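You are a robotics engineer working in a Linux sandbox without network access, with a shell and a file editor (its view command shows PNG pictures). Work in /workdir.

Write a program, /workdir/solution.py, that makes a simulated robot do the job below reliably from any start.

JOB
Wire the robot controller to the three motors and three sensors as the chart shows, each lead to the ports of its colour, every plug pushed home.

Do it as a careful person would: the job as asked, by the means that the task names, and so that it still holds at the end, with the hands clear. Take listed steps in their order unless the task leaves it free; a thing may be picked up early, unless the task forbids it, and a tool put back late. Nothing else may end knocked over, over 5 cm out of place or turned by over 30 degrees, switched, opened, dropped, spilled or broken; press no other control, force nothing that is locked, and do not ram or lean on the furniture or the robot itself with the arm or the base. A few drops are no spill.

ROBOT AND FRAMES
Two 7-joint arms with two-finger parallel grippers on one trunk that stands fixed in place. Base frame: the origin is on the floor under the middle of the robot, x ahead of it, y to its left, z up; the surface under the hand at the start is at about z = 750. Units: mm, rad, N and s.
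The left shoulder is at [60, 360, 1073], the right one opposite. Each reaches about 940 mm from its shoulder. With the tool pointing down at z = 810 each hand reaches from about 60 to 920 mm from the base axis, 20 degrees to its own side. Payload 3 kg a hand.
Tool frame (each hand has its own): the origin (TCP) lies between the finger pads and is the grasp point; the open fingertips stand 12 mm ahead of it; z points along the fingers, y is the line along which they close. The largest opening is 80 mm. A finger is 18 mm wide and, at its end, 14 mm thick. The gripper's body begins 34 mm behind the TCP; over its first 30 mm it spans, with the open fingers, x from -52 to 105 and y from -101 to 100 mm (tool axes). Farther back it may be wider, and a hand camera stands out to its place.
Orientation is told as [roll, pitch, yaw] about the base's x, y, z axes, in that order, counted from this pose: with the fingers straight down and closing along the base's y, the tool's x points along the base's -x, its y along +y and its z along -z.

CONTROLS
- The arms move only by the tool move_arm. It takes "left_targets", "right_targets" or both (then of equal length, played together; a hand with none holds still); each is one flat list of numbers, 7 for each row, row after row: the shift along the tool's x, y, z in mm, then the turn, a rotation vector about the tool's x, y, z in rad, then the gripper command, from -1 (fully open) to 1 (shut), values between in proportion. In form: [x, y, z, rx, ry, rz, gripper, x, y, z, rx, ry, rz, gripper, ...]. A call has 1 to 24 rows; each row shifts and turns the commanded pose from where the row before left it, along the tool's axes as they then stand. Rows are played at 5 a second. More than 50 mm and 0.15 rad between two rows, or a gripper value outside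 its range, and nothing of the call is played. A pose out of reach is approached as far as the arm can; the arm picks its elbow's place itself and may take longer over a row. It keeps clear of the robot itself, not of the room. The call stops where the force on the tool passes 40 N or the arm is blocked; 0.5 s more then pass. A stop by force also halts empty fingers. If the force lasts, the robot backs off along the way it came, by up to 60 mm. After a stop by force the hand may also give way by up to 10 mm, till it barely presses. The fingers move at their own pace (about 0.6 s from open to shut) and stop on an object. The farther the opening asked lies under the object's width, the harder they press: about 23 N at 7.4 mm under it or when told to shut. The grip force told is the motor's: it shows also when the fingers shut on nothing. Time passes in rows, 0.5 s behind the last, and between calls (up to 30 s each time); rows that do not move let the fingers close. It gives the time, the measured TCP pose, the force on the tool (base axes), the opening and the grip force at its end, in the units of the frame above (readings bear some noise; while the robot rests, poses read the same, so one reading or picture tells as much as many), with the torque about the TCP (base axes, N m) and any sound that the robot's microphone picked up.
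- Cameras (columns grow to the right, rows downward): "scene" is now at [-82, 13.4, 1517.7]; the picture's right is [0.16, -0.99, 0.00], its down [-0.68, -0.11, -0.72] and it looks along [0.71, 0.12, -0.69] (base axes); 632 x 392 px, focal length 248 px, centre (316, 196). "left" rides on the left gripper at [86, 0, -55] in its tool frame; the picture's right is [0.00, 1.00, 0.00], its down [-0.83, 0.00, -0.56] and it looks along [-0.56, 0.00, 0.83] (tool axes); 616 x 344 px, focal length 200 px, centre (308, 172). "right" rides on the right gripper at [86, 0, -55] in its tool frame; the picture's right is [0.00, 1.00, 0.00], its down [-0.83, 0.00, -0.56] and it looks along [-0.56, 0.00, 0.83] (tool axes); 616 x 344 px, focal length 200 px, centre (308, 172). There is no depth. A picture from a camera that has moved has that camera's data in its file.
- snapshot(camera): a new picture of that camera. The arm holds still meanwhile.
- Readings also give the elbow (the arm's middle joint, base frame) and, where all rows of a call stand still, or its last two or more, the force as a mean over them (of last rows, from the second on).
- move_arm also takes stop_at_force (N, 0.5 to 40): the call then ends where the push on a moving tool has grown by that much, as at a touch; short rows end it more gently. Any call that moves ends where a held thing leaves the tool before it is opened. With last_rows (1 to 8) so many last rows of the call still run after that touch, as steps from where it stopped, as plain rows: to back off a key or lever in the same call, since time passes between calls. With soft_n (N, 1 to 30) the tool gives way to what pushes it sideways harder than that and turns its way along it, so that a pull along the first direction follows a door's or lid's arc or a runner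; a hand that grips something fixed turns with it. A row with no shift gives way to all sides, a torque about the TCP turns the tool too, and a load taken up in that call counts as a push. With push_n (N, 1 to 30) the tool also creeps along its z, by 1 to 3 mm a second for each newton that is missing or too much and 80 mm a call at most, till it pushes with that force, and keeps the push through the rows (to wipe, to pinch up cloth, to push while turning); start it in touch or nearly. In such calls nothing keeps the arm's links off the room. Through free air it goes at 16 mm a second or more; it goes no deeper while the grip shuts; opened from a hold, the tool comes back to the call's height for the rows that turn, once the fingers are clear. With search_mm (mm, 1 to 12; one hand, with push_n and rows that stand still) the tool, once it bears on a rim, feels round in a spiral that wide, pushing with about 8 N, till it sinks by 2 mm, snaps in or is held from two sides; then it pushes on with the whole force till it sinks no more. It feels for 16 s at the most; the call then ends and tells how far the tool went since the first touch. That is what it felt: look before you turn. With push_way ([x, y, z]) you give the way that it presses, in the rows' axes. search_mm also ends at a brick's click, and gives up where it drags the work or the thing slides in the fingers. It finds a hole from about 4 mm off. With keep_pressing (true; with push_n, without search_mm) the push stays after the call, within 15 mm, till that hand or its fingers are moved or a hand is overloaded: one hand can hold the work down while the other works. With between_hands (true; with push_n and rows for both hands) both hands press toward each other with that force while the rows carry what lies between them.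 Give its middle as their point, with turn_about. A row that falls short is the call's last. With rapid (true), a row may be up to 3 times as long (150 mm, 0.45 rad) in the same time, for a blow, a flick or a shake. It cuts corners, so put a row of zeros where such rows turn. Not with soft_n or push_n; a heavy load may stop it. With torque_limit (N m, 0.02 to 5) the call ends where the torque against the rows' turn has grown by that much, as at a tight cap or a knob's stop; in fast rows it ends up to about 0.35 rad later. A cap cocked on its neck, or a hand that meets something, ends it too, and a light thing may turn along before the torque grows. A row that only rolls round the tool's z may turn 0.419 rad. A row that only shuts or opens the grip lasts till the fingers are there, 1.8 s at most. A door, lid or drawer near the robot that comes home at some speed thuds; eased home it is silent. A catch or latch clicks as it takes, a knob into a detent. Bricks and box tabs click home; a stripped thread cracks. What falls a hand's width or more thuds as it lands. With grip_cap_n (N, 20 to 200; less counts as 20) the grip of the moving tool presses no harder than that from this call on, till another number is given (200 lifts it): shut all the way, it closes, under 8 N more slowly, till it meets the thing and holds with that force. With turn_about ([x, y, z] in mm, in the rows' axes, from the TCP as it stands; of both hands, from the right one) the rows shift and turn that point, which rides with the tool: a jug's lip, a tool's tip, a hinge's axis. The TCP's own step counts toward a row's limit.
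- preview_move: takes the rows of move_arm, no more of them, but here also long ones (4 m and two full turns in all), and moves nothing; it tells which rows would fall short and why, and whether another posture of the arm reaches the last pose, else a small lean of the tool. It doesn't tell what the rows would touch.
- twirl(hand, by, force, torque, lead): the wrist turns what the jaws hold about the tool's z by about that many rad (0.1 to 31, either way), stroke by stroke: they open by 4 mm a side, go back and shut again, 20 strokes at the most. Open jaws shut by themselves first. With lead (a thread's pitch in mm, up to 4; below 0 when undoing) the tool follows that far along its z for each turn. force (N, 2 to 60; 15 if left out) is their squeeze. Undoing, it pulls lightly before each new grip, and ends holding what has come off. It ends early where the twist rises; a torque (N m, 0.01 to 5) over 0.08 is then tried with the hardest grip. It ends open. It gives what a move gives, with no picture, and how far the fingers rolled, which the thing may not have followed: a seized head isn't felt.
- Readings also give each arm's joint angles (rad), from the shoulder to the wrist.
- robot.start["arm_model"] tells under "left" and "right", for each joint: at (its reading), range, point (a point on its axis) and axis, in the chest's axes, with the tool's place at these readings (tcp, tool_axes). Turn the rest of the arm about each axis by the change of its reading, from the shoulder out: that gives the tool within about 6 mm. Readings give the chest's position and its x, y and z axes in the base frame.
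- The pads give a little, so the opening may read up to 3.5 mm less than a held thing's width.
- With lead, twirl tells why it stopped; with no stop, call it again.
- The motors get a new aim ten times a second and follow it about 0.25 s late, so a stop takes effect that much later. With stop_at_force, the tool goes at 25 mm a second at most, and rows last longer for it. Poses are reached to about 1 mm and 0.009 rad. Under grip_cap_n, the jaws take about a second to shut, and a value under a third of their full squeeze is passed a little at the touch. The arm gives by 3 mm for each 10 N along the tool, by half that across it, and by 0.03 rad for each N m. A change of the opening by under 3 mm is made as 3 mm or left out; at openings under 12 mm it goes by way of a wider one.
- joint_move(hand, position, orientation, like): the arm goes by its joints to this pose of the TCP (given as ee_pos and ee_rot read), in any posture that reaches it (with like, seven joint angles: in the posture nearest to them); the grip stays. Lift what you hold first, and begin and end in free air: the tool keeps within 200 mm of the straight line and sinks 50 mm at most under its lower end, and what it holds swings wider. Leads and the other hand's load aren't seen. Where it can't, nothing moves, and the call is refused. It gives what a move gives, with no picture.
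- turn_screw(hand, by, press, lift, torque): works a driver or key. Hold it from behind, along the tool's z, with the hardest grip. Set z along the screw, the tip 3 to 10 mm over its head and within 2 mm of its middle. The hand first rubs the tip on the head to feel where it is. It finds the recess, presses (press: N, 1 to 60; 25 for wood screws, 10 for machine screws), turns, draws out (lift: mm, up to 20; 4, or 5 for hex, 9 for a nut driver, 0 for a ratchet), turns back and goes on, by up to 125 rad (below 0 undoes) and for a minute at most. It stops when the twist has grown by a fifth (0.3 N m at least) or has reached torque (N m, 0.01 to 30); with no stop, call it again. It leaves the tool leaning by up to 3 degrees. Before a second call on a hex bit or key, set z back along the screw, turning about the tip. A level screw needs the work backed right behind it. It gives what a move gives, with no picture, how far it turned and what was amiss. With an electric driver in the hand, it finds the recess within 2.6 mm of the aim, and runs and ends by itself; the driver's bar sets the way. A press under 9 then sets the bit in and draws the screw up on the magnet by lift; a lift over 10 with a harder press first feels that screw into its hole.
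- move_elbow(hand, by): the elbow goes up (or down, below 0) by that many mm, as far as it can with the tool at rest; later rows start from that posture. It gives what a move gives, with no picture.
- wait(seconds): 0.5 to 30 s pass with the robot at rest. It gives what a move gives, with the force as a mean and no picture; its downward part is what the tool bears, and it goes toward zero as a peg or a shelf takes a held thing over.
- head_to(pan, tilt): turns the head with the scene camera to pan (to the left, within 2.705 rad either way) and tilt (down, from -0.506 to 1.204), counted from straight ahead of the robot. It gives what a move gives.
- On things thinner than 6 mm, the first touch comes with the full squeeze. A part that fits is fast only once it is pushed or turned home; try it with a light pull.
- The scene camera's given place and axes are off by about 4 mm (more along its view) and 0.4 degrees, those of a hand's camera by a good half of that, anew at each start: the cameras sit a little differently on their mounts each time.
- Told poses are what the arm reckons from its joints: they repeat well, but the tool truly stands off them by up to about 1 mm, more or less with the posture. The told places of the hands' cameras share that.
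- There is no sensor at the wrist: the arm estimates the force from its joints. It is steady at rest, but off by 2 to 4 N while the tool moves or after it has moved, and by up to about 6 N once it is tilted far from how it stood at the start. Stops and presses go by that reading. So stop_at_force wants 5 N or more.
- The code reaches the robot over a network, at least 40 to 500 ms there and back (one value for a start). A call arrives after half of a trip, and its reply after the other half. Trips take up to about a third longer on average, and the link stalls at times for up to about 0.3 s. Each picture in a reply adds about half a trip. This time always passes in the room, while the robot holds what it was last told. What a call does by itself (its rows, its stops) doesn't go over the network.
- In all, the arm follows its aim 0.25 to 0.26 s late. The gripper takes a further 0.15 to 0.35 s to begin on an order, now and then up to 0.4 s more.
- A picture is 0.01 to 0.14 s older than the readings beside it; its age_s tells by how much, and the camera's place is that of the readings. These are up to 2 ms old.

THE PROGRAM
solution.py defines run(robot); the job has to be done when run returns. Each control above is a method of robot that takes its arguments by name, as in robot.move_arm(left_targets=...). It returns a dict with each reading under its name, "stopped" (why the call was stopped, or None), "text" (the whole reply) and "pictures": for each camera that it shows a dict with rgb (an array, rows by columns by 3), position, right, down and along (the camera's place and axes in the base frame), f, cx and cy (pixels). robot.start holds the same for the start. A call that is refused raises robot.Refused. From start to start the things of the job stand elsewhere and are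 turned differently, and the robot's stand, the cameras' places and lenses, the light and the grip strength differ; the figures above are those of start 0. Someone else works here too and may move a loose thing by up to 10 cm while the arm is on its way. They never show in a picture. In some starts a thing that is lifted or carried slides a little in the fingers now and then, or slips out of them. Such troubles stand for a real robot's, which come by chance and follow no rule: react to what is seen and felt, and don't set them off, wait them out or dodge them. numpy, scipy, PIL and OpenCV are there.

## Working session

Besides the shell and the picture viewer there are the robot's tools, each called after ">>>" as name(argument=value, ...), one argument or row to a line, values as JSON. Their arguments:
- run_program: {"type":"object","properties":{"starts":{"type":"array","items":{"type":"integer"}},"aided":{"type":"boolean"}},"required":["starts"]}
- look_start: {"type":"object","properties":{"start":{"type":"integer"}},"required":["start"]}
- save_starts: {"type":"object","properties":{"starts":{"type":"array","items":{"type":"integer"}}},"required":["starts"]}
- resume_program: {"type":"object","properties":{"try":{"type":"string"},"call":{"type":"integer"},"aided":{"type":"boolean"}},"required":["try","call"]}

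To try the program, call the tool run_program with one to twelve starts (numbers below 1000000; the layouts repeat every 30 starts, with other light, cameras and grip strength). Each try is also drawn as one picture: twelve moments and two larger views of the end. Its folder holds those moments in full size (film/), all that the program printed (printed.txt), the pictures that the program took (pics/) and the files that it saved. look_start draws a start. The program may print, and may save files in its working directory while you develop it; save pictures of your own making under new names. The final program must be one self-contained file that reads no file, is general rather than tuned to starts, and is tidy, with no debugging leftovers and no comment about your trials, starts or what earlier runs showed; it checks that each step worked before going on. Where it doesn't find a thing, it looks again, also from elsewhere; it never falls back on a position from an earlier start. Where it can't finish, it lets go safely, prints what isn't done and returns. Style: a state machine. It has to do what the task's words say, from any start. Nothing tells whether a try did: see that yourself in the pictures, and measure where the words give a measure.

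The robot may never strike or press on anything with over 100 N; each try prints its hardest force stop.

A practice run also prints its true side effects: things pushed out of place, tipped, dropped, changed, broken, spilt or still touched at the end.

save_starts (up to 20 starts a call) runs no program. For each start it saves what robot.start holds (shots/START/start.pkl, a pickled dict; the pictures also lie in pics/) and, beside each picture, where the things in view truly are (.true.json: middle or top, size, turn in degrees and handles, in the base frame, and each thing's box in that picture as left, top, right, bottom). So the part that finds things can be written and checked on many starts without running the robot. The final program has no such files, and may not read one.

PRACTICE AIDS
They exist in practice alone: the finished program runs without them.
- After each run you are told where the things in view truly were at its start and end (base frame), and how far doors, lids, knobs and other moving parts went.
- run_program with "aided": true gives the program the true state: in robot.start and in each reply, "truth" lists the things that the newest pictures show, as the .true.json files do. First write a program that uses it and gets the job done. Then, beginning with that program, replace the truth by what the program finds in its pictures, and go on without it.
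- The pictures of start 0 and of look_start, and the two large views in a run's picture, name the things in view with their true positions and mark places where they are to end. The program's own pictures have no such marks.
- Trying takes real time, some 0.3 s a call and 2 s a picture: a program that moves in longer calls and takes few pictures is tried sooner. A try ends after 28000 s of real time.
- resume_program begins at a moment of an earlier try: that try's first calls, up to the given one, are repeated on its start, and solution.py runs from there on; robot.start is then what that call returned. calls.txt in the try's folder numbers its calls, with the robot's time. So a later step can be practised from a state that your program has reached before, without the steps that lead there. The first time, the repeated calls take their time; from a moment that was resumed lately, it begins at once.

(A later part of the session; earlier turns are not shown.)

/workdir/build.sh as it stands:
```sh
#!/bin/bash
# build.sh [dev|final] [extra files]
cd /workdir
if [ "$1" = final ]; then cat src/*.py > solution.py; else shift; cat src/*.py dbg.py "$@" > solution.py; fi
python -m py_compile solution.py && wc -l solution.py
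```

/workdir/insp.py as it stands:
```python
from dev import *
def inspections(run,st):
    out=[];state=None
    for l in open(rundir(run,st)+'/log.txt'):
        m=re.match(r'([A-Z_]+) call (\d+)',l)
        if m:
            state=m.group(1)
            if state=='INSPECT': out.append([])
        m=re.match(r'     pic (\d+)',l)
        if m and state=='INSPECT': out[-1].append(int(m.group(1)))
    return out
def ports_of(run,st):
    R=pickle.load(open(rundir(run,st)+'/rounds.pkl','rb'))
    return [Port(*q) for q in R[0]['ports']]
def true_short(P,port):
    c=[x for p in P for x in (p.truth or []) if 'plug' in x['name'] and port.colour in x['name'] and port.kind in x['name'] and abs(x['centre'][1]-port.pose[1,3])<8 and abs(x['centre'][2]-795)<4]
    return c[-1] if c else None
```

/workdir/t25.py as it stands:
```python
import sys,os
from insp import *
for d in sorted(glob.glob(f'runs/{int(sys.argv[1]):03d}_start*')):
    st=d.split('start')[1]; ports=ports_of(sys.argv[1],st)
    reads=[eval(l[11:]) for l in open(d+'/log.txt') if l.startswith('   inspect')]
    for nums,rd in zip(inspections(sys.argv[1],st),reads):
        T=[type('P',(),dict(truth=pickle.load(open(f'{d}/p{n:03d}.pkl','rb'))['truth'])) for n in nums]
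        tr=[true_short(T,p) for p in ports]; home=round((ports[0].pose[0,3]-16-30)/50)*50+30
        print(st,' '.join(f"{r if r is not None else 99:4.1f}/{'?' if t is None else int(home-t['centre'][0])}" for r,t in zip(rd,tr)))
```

>>> run_program(
  starts=[175,145,115,85,163,133,153,123,141,137],
  aided=true,
)

```text
start 175: the program ran to its end; ended at 1653 s after 854 calls; force stops 3, the hardest at 40 N; side effects: none; picture: runs/036_start175/film.png
truly, at the start (base frame, mm): red motor lead middle [370.0, 115.0, 753.0]; red motor plug middle [476.0, 186.0, 757.0], turned -67.0 degrees; red motor plug middle [494.0, 145.0, 757.0], turned -67.0 degrees; yellow motor lead middle [508.0, 172.0, 757.0]; yellow motor plug middle [627.0, 129.0, 757.0], turned -122.0 degrees; yellow motor plug middle [603.0, 92.0, 757.0], turned -122.0 degrees; blue motor lead middle [448.0, -78.0, 753.0]; blue motor plug middle [574.0, -64.0, 757.0], turned -94.0 degrees; blue motor plug middle [571.0, -108.0, 757.0], turned -94.0 degrees; red sensor lead middle [531.0, -161.0, 753.0]; red sensor plug middle [656.0, -136.0, 757.0], turned -89.0 degrees; red sensor plug middle [657.0, -180.0, 757.0], turned -89.0 degrees; yellow sensor lead middle [430.0, -215.0, 753.0]; yellow sensor plug middle [558.0, -217.0, 757.0], turned -101.0 degrees; yellow sensor plug middle [550.0, -260.0, 757.0], turned -101.0 degrees; blue sensor lead middle [519.0, -472.0, 753.0]
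truly, at the end (base frame, mm): red motor lead middle [576.0, 118.0, 775.0]; red motor plug middle [680.0, 246.0, 795.0], turned -90.0 degrees; red motor plug middle [680.0, -9.0, 795.0], turned -90.0 degrees; yellow motor lead middle [567.0, 55.0, 779.0]; yellow motor plug middle [680.0, 170.0, 795.0], turned -88.0 degrees; yellow motor plug middle [680.0, -44.0, 794.0], turned -90.0 degrees; blue motor lead middle [564.0, 9.0, 773.0]; blue motor plug middle [680.0, 95.0, 795.0], turned -90.0 degrees; blue motor plug middle [680.0, -77.0, 795.0], turned -90.0 degrees; red sensor lead middle [574.0, -235.0, 774.0]; red sensor plug middle [680.0, -111.0, 795.0], turned -90.0 degrees; red sensor plug middle [680.0, -359.0, 795.0], turned -90.0 degrees; yellow sensor lead middle [560.0, -213.0, 773.0]; yellow sensor plug middle [680.0, -145.0, 795.0], turned -90.0 degrees; yellow sensor plug middle [680.0, -284.0, 795.0], turned -90.0 degrees; blue sensor lead middle [575.0, -306.0, 775.0]
0:C:ymD> 1:C:ymC> 2:bmD+ 3:bmC+ 4:C:bsD> 5:C:bsC> 6:C:ysD> 7:C:ysC> 8:rsD+ 9:rsC+ 10:ymC+ 11:ymD+ 12:rmD~ gra/ 13:rmD~+ 14:rmC~> 15:rmC~+ 16:ysC+ 17:ysD+ 18:bsC+ 19:bsD+ [] fin

start 145: the program ran to its end; ended at 1633 s after 871 calls; force stops 0; side effects: none; picture: runs/036_start145/film.png
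truly, at the start (base frame, mm): red motor lead middle [370.0, 116.0, 753.0]; red motor plug middle [476.0, 186.0, 757.0], turned -67.0 degrees; red motor plug middle [494.0, 145.0, 757.0], turned -67.0 degrees; yellow motor lead middle [508.0, 172.0, 757.0]; yellow motor plug middle [627.0, 129.0, 757.0], turned -122.0 degrees; yellow motor plug middle [603.0, 92.0, 757.0], turned -122.0 degrees; blue motor lead middle [448.0, -78.0, 753.0]; blue motor plug middle [574.0, -64.0, 757.0], turned -94.0 degrees; blue motor plug middle [571.0, -108.0, 757.0], turned -94.0 degrees; red sensor lead middle [531.0, -161.0, 753.0]; red sensor plug middle [656.0, -136.0, 757.0], turned -89.0 degrees; red sensor plug middle [657.0, -180.0, 757.0], turned -89.0 degrees; yellow sensor lead middle [430.0, -215.0, 753.0]; yellow sensor plug middle [558.0, -217.0, 757.0], turned -101.0 degrees; yellow sensor plug middle [550.0, -260.0, 757.0], turned -101.0 degrees; blue sensor lead middle [519.0, -472.0, 753.0]
truly, at the end (base frame, mm): red motor lead middle [575.0, 117.0, 776.0]; red motor plug middle [680.0, 246.0, 795.0], turned -90.0 degrees; red motor plug middle [680.0, -9.0, 795.0], turned -90.0 degrees; yellow motor lead middle [567.0, 61.0, 776.0]; yellow motor plug middle [680.0, 171.0, 795.0], turned -90.0 degrees; yellow motor plug middle [680.0, -43.0, 795.0], turned -90.0 degrees; blue motor lead middle [564.0, 11.0, 773.0]; blue motor plug middle [680.0, 96.0, 795.0], turned -90.0 degrees; blue motor plug middle [680.0, -77.0, 795.0], turned -90.0 degrees; red sensor lead middle [574.0, -235.0, 773.0]; red sensor plug middle [680.0, -111.0, 795.0], turned -90.0 degrees; red sensor plug middle [680.0, -359.0, 795.0], turned -90.0 degrees; yellow sensor lead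 middle [561.0, -213.0, 772.0]; yellow sensor plug middle [680.0, -145.0, 795.0], turned -90.0 degrees; yellow sensor plug middle [680.0, -284.0, 795.0], turned -90.0 degrees; blue sensor lead middle [575.0, -305.0, 775.0]
0:C:ymD> 1:C:ymC> 2:bmD+ 3:bmC+ 4:C:bsD> 5:C:bsC> 6:C:ysD> 7:C:ysC> 8:rsD+ 9:rsC+ 10:ymC+ 11:C:rmD~> 12:C:rmC> 13:ymD+ (unwind) 14:ysC+ 15:ysD+ 16:rmC~+ 17:rmD+ 18:bsC+ 19:bsD+ [] fin

start 115: the program ran to its end; ended at 1658 s after 848 calls; force stops 1, the hardest at 40 N; side effects: none; picture: runs/036_start115/film.png
truly, at the start (base frame, mm): red motor lead middle [370.0, 116.0, 753.0]; red motor plug middle [476.0, 186.0, 757.0], turned -67.0 degrees; red motor plug middle [494.0, 145.0, 757.0], turned -67.0 degrees; yellow motor lead middle [508.0, 172.0, 757.0]; yellow motor plug middle [627.0, 129.0, 757.0], turned -122.0 degrees; yellow motor plug middle [603.0, 92.0, 757.0], turned -122.0 degrees; blue motor lead middle [448.0, -78.0, 753.0]; blue motor plug middle [574.0, -64.0, 757.0], turned -94.0 degrees; blue motor plug middle [571.0, -108.0, 757.0], turned -94.0 degrees; red sensor lead middle [531.0, -161.0, 753.0]; red sensor plug middle [656.0, -136.0, 757.0], turned -89.0 degrees; red sensor plug middle [657.0, -180.0, 757.0], turned -89.0 degrees; yellow sensor lead middle [430.0, -215.0, 753.0]; yellow sensor plug middle [558.0, -217.0, 757.0], turned -101.0 degrees; yellow sensor plug middle [550.0, -260.0, 757.0], turned -101.0 degrees; blue sensor lead middle [519.0, -472.0, 753.0]
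truly, at the end (base frame, mm): red motor lead middle [576.0, 118.0, 773.0]; red motor plug middle [680.0, 246.0, 795.0], turned -90.0 degrees; red motor plug middle [680.0, -9.0, 795.0], turned -90.0 degrees; yellow motor lead middle [567.0, 60.0, 778.0]; yellow motor plug middle [680.0, 171.0, 795.0], turned -90.0 degrees; yellow motor plug middle [680.0, -43.0, 795.0], turned -90.0 degrees; blue motor lead middle [563.0, 12.0, 773.0]; blue motor plug middle [680.0, 96.0, 795.0], turned -90.0 degrees; blue motor plug middle [680.0, -77.0, 795.0], turned -91.0 degrees; red sensor lead middle [574.0, -235.0, 774.0]; red sensor plug middle [680.0, -111.0, 795.0], turned -90.0 degrees; red sensor plug middle [680.0, -359.0, 795.0], turned -90.0 degrees; yellow sensor lead middle [560.0, -212.0, 772.0]; yellow sensor plug middle [680.0, -145.0, 795.0], turned -90.0 degrees; yellow sensor plug middle [680.0, -284.0, 794.0], turned -90.0 degrees; blue sensor lead middle [575.0, -305.0, 775.0]
0:C:ymD> 1:C:ymC> 2:bmD+ 3:bmC+ 4:C:bsD> 5:C:bsC> 6:C:ysD> 7:C:ysC> 8:rsD+ 9:rsC+ 10:ymC+ 11:C:rmD~> 12:ymD+ (unwind) 13:rmD+ 14:rmC~ gra/ 15:rmC^+ 16:ysC+ 17:ysD+ 18:bsC+ 19:bsD+ [] fin

start 85: the program ran to its end; ended at 1835 s after 965 calls; force stops 0; side effects: none; picture: runs/036_start85/film.png
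truly, at the start (base frame, mm): red motor lead middle [370.0, 115.0, 753.0]; red motor plug middle [476.0, 186.0, 757.0], turned -67.0 degrees; red motor plug middle [494.0, 145.0, 757.0], turned -67.0 degrees; yellow motor lead middle [508.0, 172.0, 757.0]; yellow motor plug middle [627.0, 129.0, 757.0], turned -122.0 degrees; yellow motor plug middle [603.0, 92.0, 757.0], turned -122.0 degrees; blue motor lead middle [448.0, -78.0, 753.0]; blue motor plug middle [574.0, -64.0, 757.0], turned -94.0 degrees; blue motor plug middle [571.0, -108.0, 757.0], turned -94.0 degrees; red sensor lead middle [531.0, -161.0, 753.0]; red sensor plug middle [656.0, -136.0, 757.0], turned -89.0 degrees; red sensor plug middle [657.0, -180.0, 757.0], turned -89.0 degrees; yellow sensor lead middle [430.0, -215.0, 753.0]; yellow sensor plug middle [558.0, -217.0, 757.0], turned -101.0 degrees; yellow sensor plug middle [550.0, -260.0, 757.0], turned -101.0 degrees; blue sensor lead middle [519.0, -472.0, 753.0]
truly, at the end (base frame, mm): red motor lead middle [575.0, 117.0, 776.0]; red motor plug middle [680.0, 245.0, 795.0], turned -90.0 degrees; red motor plug middle [680.0, -9.0, 795.0], turned -90.0 degrees; yellow motor lead middle [567.0, 62.0, 776.0]; yellow motor plug middle [680.0, 171.0, 795.0], turned -90.0 degrees; yellow motor plug middle [680.0, -43.0, 795.0], turned -91.0 degrees; blue motor lead middle [564.0, 9.0, 773.0]; blue motor plug middle [680.0, 95.0, 795.0], turned -90.0 degrees; blue motor plug middle [680.0, -77.0, 795.0], turned -90.0 degrees; red sensor lead middle [574.0, -235.0, 773.0]; red sensor plug middle [680.0, -111.0, 795.0], turned -90.0 degrees; red sensor plug middle [680.0, -359.0, 795.0], turned -90.0 degrees; yellow sensor lead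 middle [560.0, -213.0, 773.0]; yellow sensor plug middle [680.0, -145.0, 795.0], turned -90.0 degrees; yellow sensor plug middle [680.0, -284.0, 795.0], turned -90.0 degrees; blue sensor lead middle [575.0, -306.0, 775.0]
0:C:ymD> 1:C:ymC> 2:bmD+ 3:bmC+ 4:C:bsD> 5:C:bsC> 6:C:ysD> 7:C:ysC> 8:rsD+ 9:rsC+ 10:ymC gra (slip) car put/ 11:C:rmD> 12:ymC~+ 13:C:rmD~> 14:C:rmC> 15:ymD+ (unwind) 16:ysC+ 17:ysD+ (unwind) 18:rmC+ 19:rmD+ 20:bsC+ 21:bsD+ [] fin

start 163: the program ran to its end; ended at 1674 s after 887 calls; force stops 0; side effects: none; picture: runs/036_start163/film.png
truly, at the start (base frame, mm): red motor lead middle [470.0, 406.0, 753.0]; red motor plug middle [592.0, 439.0, 757.0], turned -85.0 degrees; red motor plug middle [596.0, 395.0, 757.0], turned -85.0 degrees; yellow motor lead middle [499.0, 219.0, 753.0]; yellow motor plug middle [606.0, 288.0, 757.0], turned -67.0 degrees; yellow motor plug middle [623.0, 247.0, 757.0], turned -67.0 degrees; blue motor lead middle [433.0, 183.0, 755.0]; blue motor plug middle [558.0, 173.0, 758.0], turned -105.0 degrees; blue motor plug middle [549.0, 130.0, 757.0], turned -106.0 degrees; red sensor lead middle [492.0, 100.0, 753.0]; red sensor plug middle [610.0, 57.0, 757.0], turned -121.0 degrees; red sensor plug middle [591.0, 18.0, 757.0], turned -120.0 degrees; yellow sensor lead middle [515.0, -152.0, 754.0]; yellow sensor plug middle [604.0, -68.0, 757.0], turned -63.0 degrees; yellow sensor plug middle [645.0, -115.0, 757.0], turned -66.0 degrees; blue sensor lead middle [431.0, -211.0, 753.0]
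truly, at the end (base frame, mm): red motor lead middle [575.0, 318.0, 777.0]; red motor plug middle [680.0, 446.0, 795.0], turned -90.0 degrees; red motor plug middle [680.0, 191.0, 795.0], turned -90.0 degrees; yellow motor lead middle [568.0, 264.0, 774.0]; yellow motor plug middle [680.0, 371.0, 795.0], turned -90.0 degrees; yellow motor plug middle [680.0, 157.0, 795.0], turned -90.0 degrees; blue motor lead middle [564.0, 210.0, 773.0]; blue motor plug middle [680.0, 296.0, 795.0], turned -90.0 degrees; blue motor plug middle [680.0, 123.0, 795.0], turned -90.0 degrees; red sensor lead middle [574.0, -35.0, 774.0]; red sensor plug middle [681.0, 89.0, 795.0], turned -90.0 degrees; red sensor plug middle [680.0, -159.0, 795.0], turned -90.0 degrees; yellow sensor lead middle [560.0, -12.0, 774.0]; yellow sensor plug middle [680.0, 55.0, 795.0], turned -90.0 degrees; yellow sensor plug middle [680.0, -84.0, 795.0], turned -91.0 degrees; blue sensor lead middle [575.0, -105.0, 776.0]
0:C:rmD> 1:C:rmC> 2:C:ymD> 3:C:ymC> 4:bmD+ 5:bmC+ 6:C:bsD~> (unwind) 7:C:ysD> 8:C:bsC> 9:C:ysC> 10:rsD+ 11:rsC+ 12:ymC+ (unwind) 13:ymD+ (unwind) 14:ysC+ 15:ysD+ (unwind) 16:rmC+ 17:rmD+ 18:bsC+ 19:bsD+ [] fin

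start 133: the program ran to its end; ended at 2064 s after 929 calls; force stops 0; side effects: none; picture: runs/036_start133/film.png
truly, at the start (base frame, mm): red motor lead middle [470.0, 406.0, 753.0]; red motor plug middle [592.0, 439.0, 757.0], turned -85.0 degrees; red motor plug middle [596.0, 395.0, 757.0], turned -85.0 degrees; yellow motor lead middle [499.0, 219.0, 753.0]; yellow motor plug middle [606.0, 288.0, 757.0], turned -67.0 degrees; yellow motor plug middle [623.0, 247.0, 757.0], turned -67.0 degrees; blue motor lead middle [433.0, 183.0, 755.0]; blue motor plug middle [558.0, 173.0, 758.0], turned -105.0 degrees; blue motor plug middle [549.0, 130.0, 757.0], turned -106.0 degrees; red sensor lead middle [492.0, 100.0, 753.0]; red sensor plug middle [610.0, 57.0, 757.0], turned -121.0 degrees; red sensor plug middle [591.0, 18.0, 757.0], turned -120.0 degrees; yellow sensor lead middle [515.0, -152.0, 754.0]; yellow sensor plug middle [604.0, -68.0, 757.0], turned -63.0 degrees; yellow sensor plug middle [645.0, -115.0, 757.0], turned -66.0 degrees; blue sensor lead middle [431.0, -211.0, 753.0]
truly, at the end (base frame, mm): red motor lead middle [575.0, 318.0, 777.0]; red motor plug middle [680.0, 446.0, 795.0], turned -90.0 degrees; red motor plug middle [680.0, 191.0, 795.0], turned -90.0 degrees; yellow motor lead middle [568.0, 264.0, 776.0]; yellow motor plug middle [680.0, 371.0, 795.0], turned -90.0 degrees; yellow motor plug middle [680.0, 157.0, 795.0], turned -90.0 degrees; blue motor lead middle [564.0, 209.0, 773.0]; blue motor plug middle [680.0, 296.0, 795.0], turned -90.0 degrees; blue motor plug middle [680.0, 123.0, 795.0], turned -90.0 degrees; red sensor lead middle [574.0, -35.0, 773.0]; red sensor plug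 middle [680.0, 89.0, 795.0], turned -90.0 degrees; red sensor plug middle [680.0, -159.0, 795.0], turned -90.0 degrees; yellow sensor lead middle [560.0, -12.0, 773.0]; yellow sensor plug middle [680.0, 55.0, 795.0], turned -90.0 degrees; yellow sensor plug middle [680.0, -84.0, 795.0], turned -90.0 degrees; blue sensor lead middle [575.0, -105.0, 775.0]
0:C:rmD> 1:C:rmC> 2:C:ymD> 3:C:ymC> 4:bmD+ 5:bmC+ 6:C:bsD~> (unwind) 7:C:ysD> 8:C:bsC> 9:C:ysC> (unwind) 10:rsD+ 11:rsC+ 12:ymC gra car ins put/ 13:ymC+ 14:ymD+ (unwind) 15:ysC+ 16:ysD+ (unwind) 17:rmC+ 18:rmD+ 19:bsC+ 20:bsD+ [] fin

start 153: the program ran to its end; ended at 1593 s after 743 calls; force stops 0; side effects: none; picture: runs/036_start153/film.png
truly, at the start (base frame, mm): red motor lead middle [462.0, 208.0, 753.0]; red motor plug middle [587.0, 234.0, 757.0], turned -88.0 degrees; red motor plug middle [588.0, 190.0, 757.0], turned -88.0 degrees; yellow motor lead middle [567.0, 178.0, 754.0]; yellow motor plug middle [689.0, 164.0, 757.0], turned -102.0 degrees; yellow motor plug middle [680.0, 121.0, 757.0], turned -102.0 degrees; blue motor lead middle [571.0, 63.0, 753.0]; blue motor plug middle [698.0, 76.0, 757.0], turned -94.0 degrees; blue motor plug middle [694.0, 32.0, 757.0], turned -94.0 degrees; red sensor lead middle [562.0, -230.0, 755.0]; red sensor plug middle [658.0, -145.0, 757.0], turned -59.0 degrees; red sensor plug middle [681.0, -185.0, 758.0], turned -57.0 degrees; yellow sensor lead middle [535.0, -262.0, 754.0]; yellow sensor plug middle [662.0, -286.0, 757.0], turned -111.0 degrees; yellow sensor plug middle [637.0, -341.0, 757.0], turned -121.0 degrees; blue sensor lead middle [568.0, -397.0, 753.0]
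truly, at the end (base frame, mm): red motor lead middle [625.0, 118.0, 775.0]; red motor plug middle [730.0, 246.0, 795.0], turned -90.0 degrees; red motor plug middle [730.0, -9.0, 795.0], turned -90.0 degrees; yellow motor lead middle [619.0, 71.0, 773.0]; yellow motor plug middle [730.0, 171.0, 795.0], turned -90.0 degrees; yellow motor plug middle [730.0, -43.0, 795.0], turned -91.0 degrees; blue motor lead middle [614.0, 8.0, 772.0]; blue motor plug middle [730.0, 96.0, 795.0], turned -90.0 degrees; blue motor plug middle [730.0, -77.0, 795.0], turned -90.0 degrees; red sensor lead middle [641.0, -215.0, 774.0]; red sensor plug middle [730.0, -111.0, 795.0], turned -90.0 degrees; red sensor plug middle [730.0, -359.0, 795.0], turned -90.0 degrees; yellow sensor lead middle [631.0, -223.0, 778.0]; yellow sensor plug middle [730.0, -145.0, 795.0], turned -89.0 degrees; blue sensor lead middle [623.0, -305.0, 783.0]; blue sensor plug middle [730.0, -179.0, 795.0], turned -90.0 degrees
0:C:bsD> 1:C:bsC> 2:C:ysD> 3:C:ysC> 4:rsD+ 5:rsC+ 6:bmC+ 7:bmD+ 8:ymC~+ 9:C:rmC> 10:ymD+ 11:rmC~+ 12:rmD+ 13:ysC~+ 14:ysD~+ 15:bsC+ 16:bsD+ [] fin

start 123: the program ran to its end; ended at 1716 s after 897 calls; force stops 0; side effects: none; picture: runs/036_start123/film.png
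truly, at the start (base frame, mm): red motor lead middle [462.0, 208.0, 753.0]; red motor plug middle [587.0, 234.0, 757.0], turned -88.0 degrees; red motor plug middle [588.0, 190.0, 757.0], turned -88.0 degrees; yellow motor lead middle [567.0, 178.0, 754.0]; yellow motor plug middle [690.0, 164.0, 757.0], turned -102.0 degrees; yellow motor plug middle [680.0, 121.0, 757.0], turned -102.0 degrees; blue motor lead middle [571.0, 63.0, 753.0]; blue motor plug middle [698.0, 76.0, 757.0], turned -94.0 degrees; blue motor plug middle [694.0, 32.0, 757.0], turned -94.0 degrees; red sensor lead middle [562.0, -231.0, 755.0]; red sensor plug middle [658.0, -146.0, 757.0], turned -59.0 degrees; red sensor plug middle [681.0, -185.0, 758.0], turned -58.0 degrees; yellow sensor lead middle [535.0, -262.0, 754.0]; yellow sensor plug middle [661.0, -286.0, 757.0], turned -111.0 degrees; yellow sensor plug middle [637.0, -341.0, 757.0], turned -122.0 degrees; blue sensor lead middle [568.0, -398.0, 753.0]
truly, at the end (base frame, mm): red motor lead middle [625.0, 118.0, 776.0]; red motor plug middle [730.0, 246.0, 795.0], turned -90.0 degrees; red motor plug middle [730.0, -9.0, 795.0], turned -90.0 degrees; yellow motor lead middle [618.0, 69.0, 773.0]; yellow motor plug middle [730.0, 170.0, 795.0], turned -90.0 degrees; yellow motor plug middle [730.0, -43.0, 795.0], turned -91.0 degrees; blue motor lead middle [614.0, 8.0, 772.0]; blue motor plug middle [730.0, 95.0, 795.0], turned -90.0 degrees; blue motor plug middle [730.0, -77.0, 795.0], turned -91.0 degrees; red sensor lead middle [645.0, -212.0, 774.0]; red sensor plug middle [730.0, -111.0, 795.0], turned -90.0 degrees; red sensor plug middle [730.0, -359.0, 795.0], turned -91.0 degrees; yellow sensor lead middle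 [637.0, -211.0, 776.0]; yellow sensor plug middle [730.0, -145.0, 795.0], turned -90.0 degrees; yellow sensor plug middle [730.0, -284.0, 795.0], turned -90.0 degrees; blue sensor lead middle [625.0, -306.0, 777.0]
0:C:bsD> 1:C:bsC> 2:C:ysD> 3:C:ysC> 4:rsD+ 5:rsC+ 6:bmC+ 7:bmD+ 8:ymC~+ 9:C:rmC> 10:MV:ymD~> 11:C:rmC> 12:ymD+ 13:MV:ysC~> 14:ysC+ 15:ysD+ 16:rmC+ 17:rmD+ 18:bsC+ 19:bsD+ [] fin

start 141: the program ran to its end; ended at 1547 s after 778 calls; force stops 0; side effects: none; picture: runs/036_start141/film.png
truly, at the start (base frame, mm): red motor lead middle [594.0, 269.0, 753.0]; red motor plug middle [721.0, 271.0, 757.0], turned -99.0 degrees; red motor plug middle [714.0, 228.0, 757.0], turned -99.0 degrees; yellow motor lead middle [590.0, 162.0, 753.0]; yellow motor plug middle [716.0, 176.0, 757.0], turned -94.0 degrees; yellow motor plug middle [713.0, 132.0, 757.0], turned -94.0 degrees; blue motor lead middle [595.0, 7.0, 753.0]; blue motor plug middle [721.0, -1.0, 757.0], turned -104.0 degrees; blue motor plug middle [711.0, -44.0, 757.0], turned -104.0 degrees; red sensor lead middle [560.0, -208.0, 753.0]; red sensor plug middle [659.0, -128.0, 757.0], turned -61.0 degrees; red sensor plug middle [681.0, -166.0, 757.0], turned -61.0 degrees; yellow sensor lead middle [604.0, -317.0, 755.0]; yellow sensor plug middle [724.0, -276.0, 757.0], turned -82.0 degrees; yellow sensor plug middle [730.0, -320.0, 757.0], turned -82.0 degrees; blue sensor lead middle [513.0, -423.0, 753.0]
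truly, at the end (base frame, mm): red motor lead middle [675.0, 118.0, 777.0]; red motor plug middle [780.0, 246.0, 795.0], turned -90.0 degrees; red motor plug middle [780.0, -9.0, 795.0], turned -90.0 degrees; yellow motor lead middle [668.0, 64.0, 775.0]; yellow motor plug middle [780.0, 170.0, 795.0], turned -90.0 degrees; yellow motor plug middle [780.0, -43.0, 795.0], turned -90.0 degrees; blue motor lead middle [663.0, 10.0, 772.0]; blue motor plug middle [780.0, 95.0, 795.0], turned -90.0 degrees; blue motor plug middle [780.0, -77.0, 794.0], turned -90.0 degrees; red sensor lead middle [674.0, -235.0, 773.0]; red sensor plug middle [780.0, -111.0, 795.0], turned -90.0 degrees; red sensor plug middle [780.0, -359.0, 795.0], turned -90.0 degrees; yellow sensor lead middle [660.0, -213.0, 773.0]; yellow sensor plug middle [780.0, -145.0, 795.0], turned -90.0 degrees; yellow sensor plug middle [780.0, -284.0, 795.0], turned -90.0 degrees; blue sensor lead middle [674.0, -305.0, 777.0]
0:C:bsD> 1:C:bsC~> 2:C:ysD> 3:C:ysC> (unwind) 4:rsD+ 5:rsC+ 6:bmD+ 7:bmC+ 8:ymC+ 9:ymD+ (unwind) 10:ysC+ 11:ysD+ 12:rmC+ 13:MV:rmD> 14:rmD+ 15:bsC+ 16:bsD+ [] fin

start 137: the program ran to its end; ended at 1967 s after 1015 calls; force stops 1, the hardest at 40 N; side effects: none; picture: runs/036_start137/film.png
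truly, at the start (base frame, mm): red motor lead middle [562.0, 300.0, 753.0]; red motor plug middle [673.0, 363.0, 757.0], turned -70.0 degrees; red motor plug middle [687.0, 322.0, 757.0], turned -70.0 degrees; yellow motor lead middle [590.0, 154.0, 753.0]; yellow motor plug middle [697.0, 222.0, 757.0], turned -68.0 degrees; yellow motor plug middle [714.0, 181.0, 757.0], turned -68.0 degrees; blue motor lead middle [571.0, 107.0, 757.0]; blue motor plug middle [693.0, 107.0, 757.0], turned -98.0 degrees; blue motor plug middle [687.0, 64.0, 757.0], turned -97.0 degrees; red sensor lead middle [483.0, 76.0, 754.0]; red sensor plug middle [601.0, 123.0, 758.0], turned -78.0 degrees; red sensor plug middle [611.0, 80.0, 757.0], turned -77.0 degrees; yellow sensor lead middle [487.0, -132.0, 753.0]; yellow sensor plug middle [612.0, -109.0, 757.0], turned -89.0 degrees; yellow sensor plug middle [613.0, -153.0, 757.0], turned -90.0 degrees; blue sensor lead middle [530.0, -219.0, 753.0]
truly, at the end (base frame, mm): red motor lead middle [625.0, 268.0, 777.0]; red motor plug middle [730.0, 396.0, 795.0], turned -90.0 degrees; red motor plug middle [730.0, 141.0, 795.0], turned -91.0 degrees; yellow motor lead middle [618.0, 214.0, 774.0]; yellow motor plug middle [730.0, 321.0, 795.0], turned -90.0 degrees; yellow motor plug middle [730.0, 107.0, 795.0], turned -92.0 degrees; blue motor lead middle [614.0, 162.0, 773.0]; blue motor plug middle [730.0, 245.0, 795.0], turned -90.0 degrees; blue motor plug middle [730.0, 73.0, 794.0], turned -90.0 degrees; red sensor lead middle [625.0, -87.0, 773.0]; red sensor plug middle [730.0, 38.0, 795.0], turned -89.0 degrees; red sensor plug middle [730.0, -209.0, 795.0], turned -90.0 degrees; yellow sensor lead middle [610.0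, -63.0, 772.0]; yellow sensor plug middle [730.0, 5.0, 795.0], turned -90.0 degrees; yellow sensor plug middle [730.0, -134.0, 795.0], turned -90.0 degrees; blue sensor lead middle [625.0, -155.0, 775.0]
0:C:bsD> 1:C:bsC> 2:C:ysD> 3:C:ysC> 4:MV:rsD~> 5:rsD~+ 6:rsC+ 7:C:rmD> 8:C:rmC> 9:C:ymD> 10:C:ymC> 11:bmD+ 12:MV:bmC~ gra/ 13:MV:bmC> 14:bmC+ 15:ymC+ 16:ymD+ 17:ysC+ 18:ysD+ 19:rmC+ 20:rmD+ 21:bsC+ 22:bsD+ [] fin
```

```bash
cd /workdir && cp -r src old/src_036 && for f in runs/036_start*/log.txt; do grep -B3 -H "passed its limit" $f | sed 's/runs\/036_//; s/\/log.txt//; s/q \[[^]]*\]//; s/  */ /g' | cut -c1-190; done; python t25.py 36 2>&1 | tail -12
```

```text
start115- l 6r 8 -> (480.8,76.1,785.2|r0 p-3 y-23) F [-1. -0.8 -0.3] w 23.0 t 1232.6 
start115- l 11r 8 -> (481.5,77.5,763.1|r-0 p-3 y-23) F [-0.8 -1.2 -1. ] w 23.0 t 1235.4 
start115- l 2r -> (481.5,77.5,763.1|r-0 p-3 y-23) F [-0.9 -1.1 -1.1] w 26.0 t 1236.5 
start115: l 15r 10 -> (509.7,67.6,764.1|r0 p-13 y-15) F [-4. 1. 1.7] w 25.8 t 1240.1 stopped in row 15 (left hand): the force on the tool passed its limit at 40 
start137- l 1r -> (636.0,31.6,813.6|r0 p-3 y-46) F [0.1 0.5 2.1] w 22.6 t 1148.5 
start137- l 6r 8 -> (637.4,31.4,785.4|r0 p-3 y-46) F [-0.2 0.3 0.3] w 22.6 t 1150.3 
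start137- l 12r 8 -> (637.4,31.4,762.8|r0 p-3 y-46) F [0.9 1.8 2.7] w 22.6 t 1153.4 
start137: l 2r -> (637.2,30.9,762.8|r0 p-3 y-46) F [-0.3 0.4 2.7] w 2.0 t 1154.5 stopped in row 1 (left hand): the force on the tool passed its limit at 40 
start175- l 6r 8 -> (392.8,113.7,786.2|r0 p-3 y-17) F [ 0.9 -3. -1.5] w 22.8 t 1045.6 
start175- l 12r 8 -> (391.2,113.4,764.2|r0 p-3 y-17) F [ 2.8 -2. -2.1] w 22.8 t 1048.6 
start175- l 2r -> (391.2,113.4,764.2|r0 p-3 y-17) F [ 2.8 -2. -2.2] w 25.8 t 1050.2 
start175: l 39r 10 -> (436.3,106.9,762.9|r0 p-3 y-1) F [ 2.7 -2. 0.8] w 25.6 t 1054.3 stopped in row 18 (left hand): the force on the tool passed its limit at 40 
start175- pic 200
start175- fit red motor (506.7,102.0,756.8|r-0 p1 y-4) score 0.70 moved [ 1.9 0.5 -0.6]
start175: l 21r 10 -> (465.9,105.4,764.5|r-0 p-10 y-4) F [ 2.5 -1.5 -1.4] w 25.8 t 1057.5 stopped in row 12 (left hand): the force on the tool passed its limit at 40 
--
start175- l 6r 8 -> (564.5,99.4,785.3|r-0 p-3 y-54) F [ 0.9 -3.3 -0.4] w 29.8 t 1312.4 
start175- l 11r 8 -> (564.5,99.8,763.8|r0 p-3 y-53) F [ 2.8 -0.8 -3.3] w 29.8 t 1315.2 
start175- l 2r -> (564.4,99.8,763.9|r0 p-3 y-53) F [ 2.9 -0.8 -3.2] w 29.8 t 1316.2 
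start175: l 6r 10 -> (568.9,92.1,764.2|r-0 p-13 y-54) F [ 1.9 -1.4 -0.6] w 29.8 t 1317.9 stopped in row 6 (left hand): the force on the tool passed its limit at 40 
115 -0.3/0 -0.4/0 -0.3/0  0.3/0  0.2/0  0.2/0  0.3/0  0.2/0  0.2/? -0.2/0  0.0/0 -0.2/?
123  0.5/0  0.5/0  0.1/0  0.3/0  0.5/0  0.5/0  0.0/0  0.3/0 -0.0/? -0.0/0  0.3/0  0.1/?
133 -0.2/0 -0.3/0 -0.2/0  0.6/0  0.2/0  0.5/0  0.3/0  0.2/0  0.1/? -0.2/0 -0.0/0 -0.3/?
137 -0.1/0 -0.1/0 -0.2/0  0.4/0  0.6/0  0.7/0  0.3/0  0.1/0  0.1/? -0.5/0 -0.1/0 -0.4/?
141 -0.2/0 -0.4/0 -0.2/0  0.3/0  0.2/0  0.5/0 -0.0/0  0.1/0  0.3/? -0.2/0  0.2/0 -0.3/?
145  0.2/0 -0.1/0 -0.5/0  0.8/0 -0.0/0  0.3/0  0.4/0  0.1/0  0.1/? -0.6/0 -0.2/0 -0.5/?
153  0.4/0  0.1/0 -0.2/0  0.1/0  0.0/0  0.5/0  0.2/0 -0.1/0 -0.2/? -0.8/0 -0.0/0 -0.5/?
163 -0.3/0 -0.2/0 -0.0/0  0.7/0  0.6/0  0.1/0 -0.3/-1  0.3/0  0.3/? -0.1/0  0.4/0 -0.3/?
175  0.2/0  0.4/0 -0.3/0  0.3/0  0.2/0  0.1/0 -0.1/0 -0.2/0 -0.1/? -0.4/0 -0.1/0 -0.4/?
85  0.2/0 -0.1/0 -0.3/0  0.0/0  0.1/0  0.2/0  0.2/0  0.1/0  0.2/? -0.2/0 -0.2/0 -0.5/?
```

```bash
cd /workdir && ./build.sh final && awk 'length>120' solution.py; grep -n -i -E "truth|pickle|open\(|log\(|dev only|TODO|start [0-9]|run [0-9]" solution.py; python -m pyflakes solution.py 2>&1 | head; diff -r old/src_034 src | grep -E '^[<>]' | wc -l; cp solution.py old/final_037.py; sed -n '/^def in_port/,/self.cables = self.carve/p' solution.py
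```

```text
1600 solution.py
python3.13: No module named pyflakes
83
def in_port(plug, ports):
    return any(distance(plug.pose, port.seat(3)) < 13 for port in ports)


class Scene:
    """The loose plugs and, carved out of several pictures, a map from above of each colour's cables."""

    def __init__(self, pictures, ports):
        face = np.mean([port.pose[0, 3] for port in ports])
        ys = [picture.place[1] for picture in pictures]
        window = (face - 400, face - 8), (min(ys) - 170, max(ys) + 170)
        self.corner = np.array(window)[:, 0]
        seated = [Plug(port.kind, port.colour, port.seat(), 1.0) for port in ports if port.filled]
        hanging = [port.hanging for port in ports if port.hanging and not port.filled]
        found = gather_plugs(pictures, window)
        sure = seated + hanging + [plug for plug in found if plug.score > SURE_SCORE and not in_port(plug, ports)]
        for lead in product(KINDS, COLOURS):
            if sum(plug[:2] == lead for plug in sure) < 2:
                found += hunt_plugs(*lead, pictures, window, sure)
        self.loose = distinct(hanging + [plug for plug in distinct(found, 0.2) if not in_port(plug, ports)], 0.2)
        self.plugs = self.loose + seated
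        panel = np.vstack([apply(port.pose, box([0], (-28, 28), (-42, 42))) for port in ports if port.on_controller])
        self.cables = self.carve(pictures, window, panel)
```

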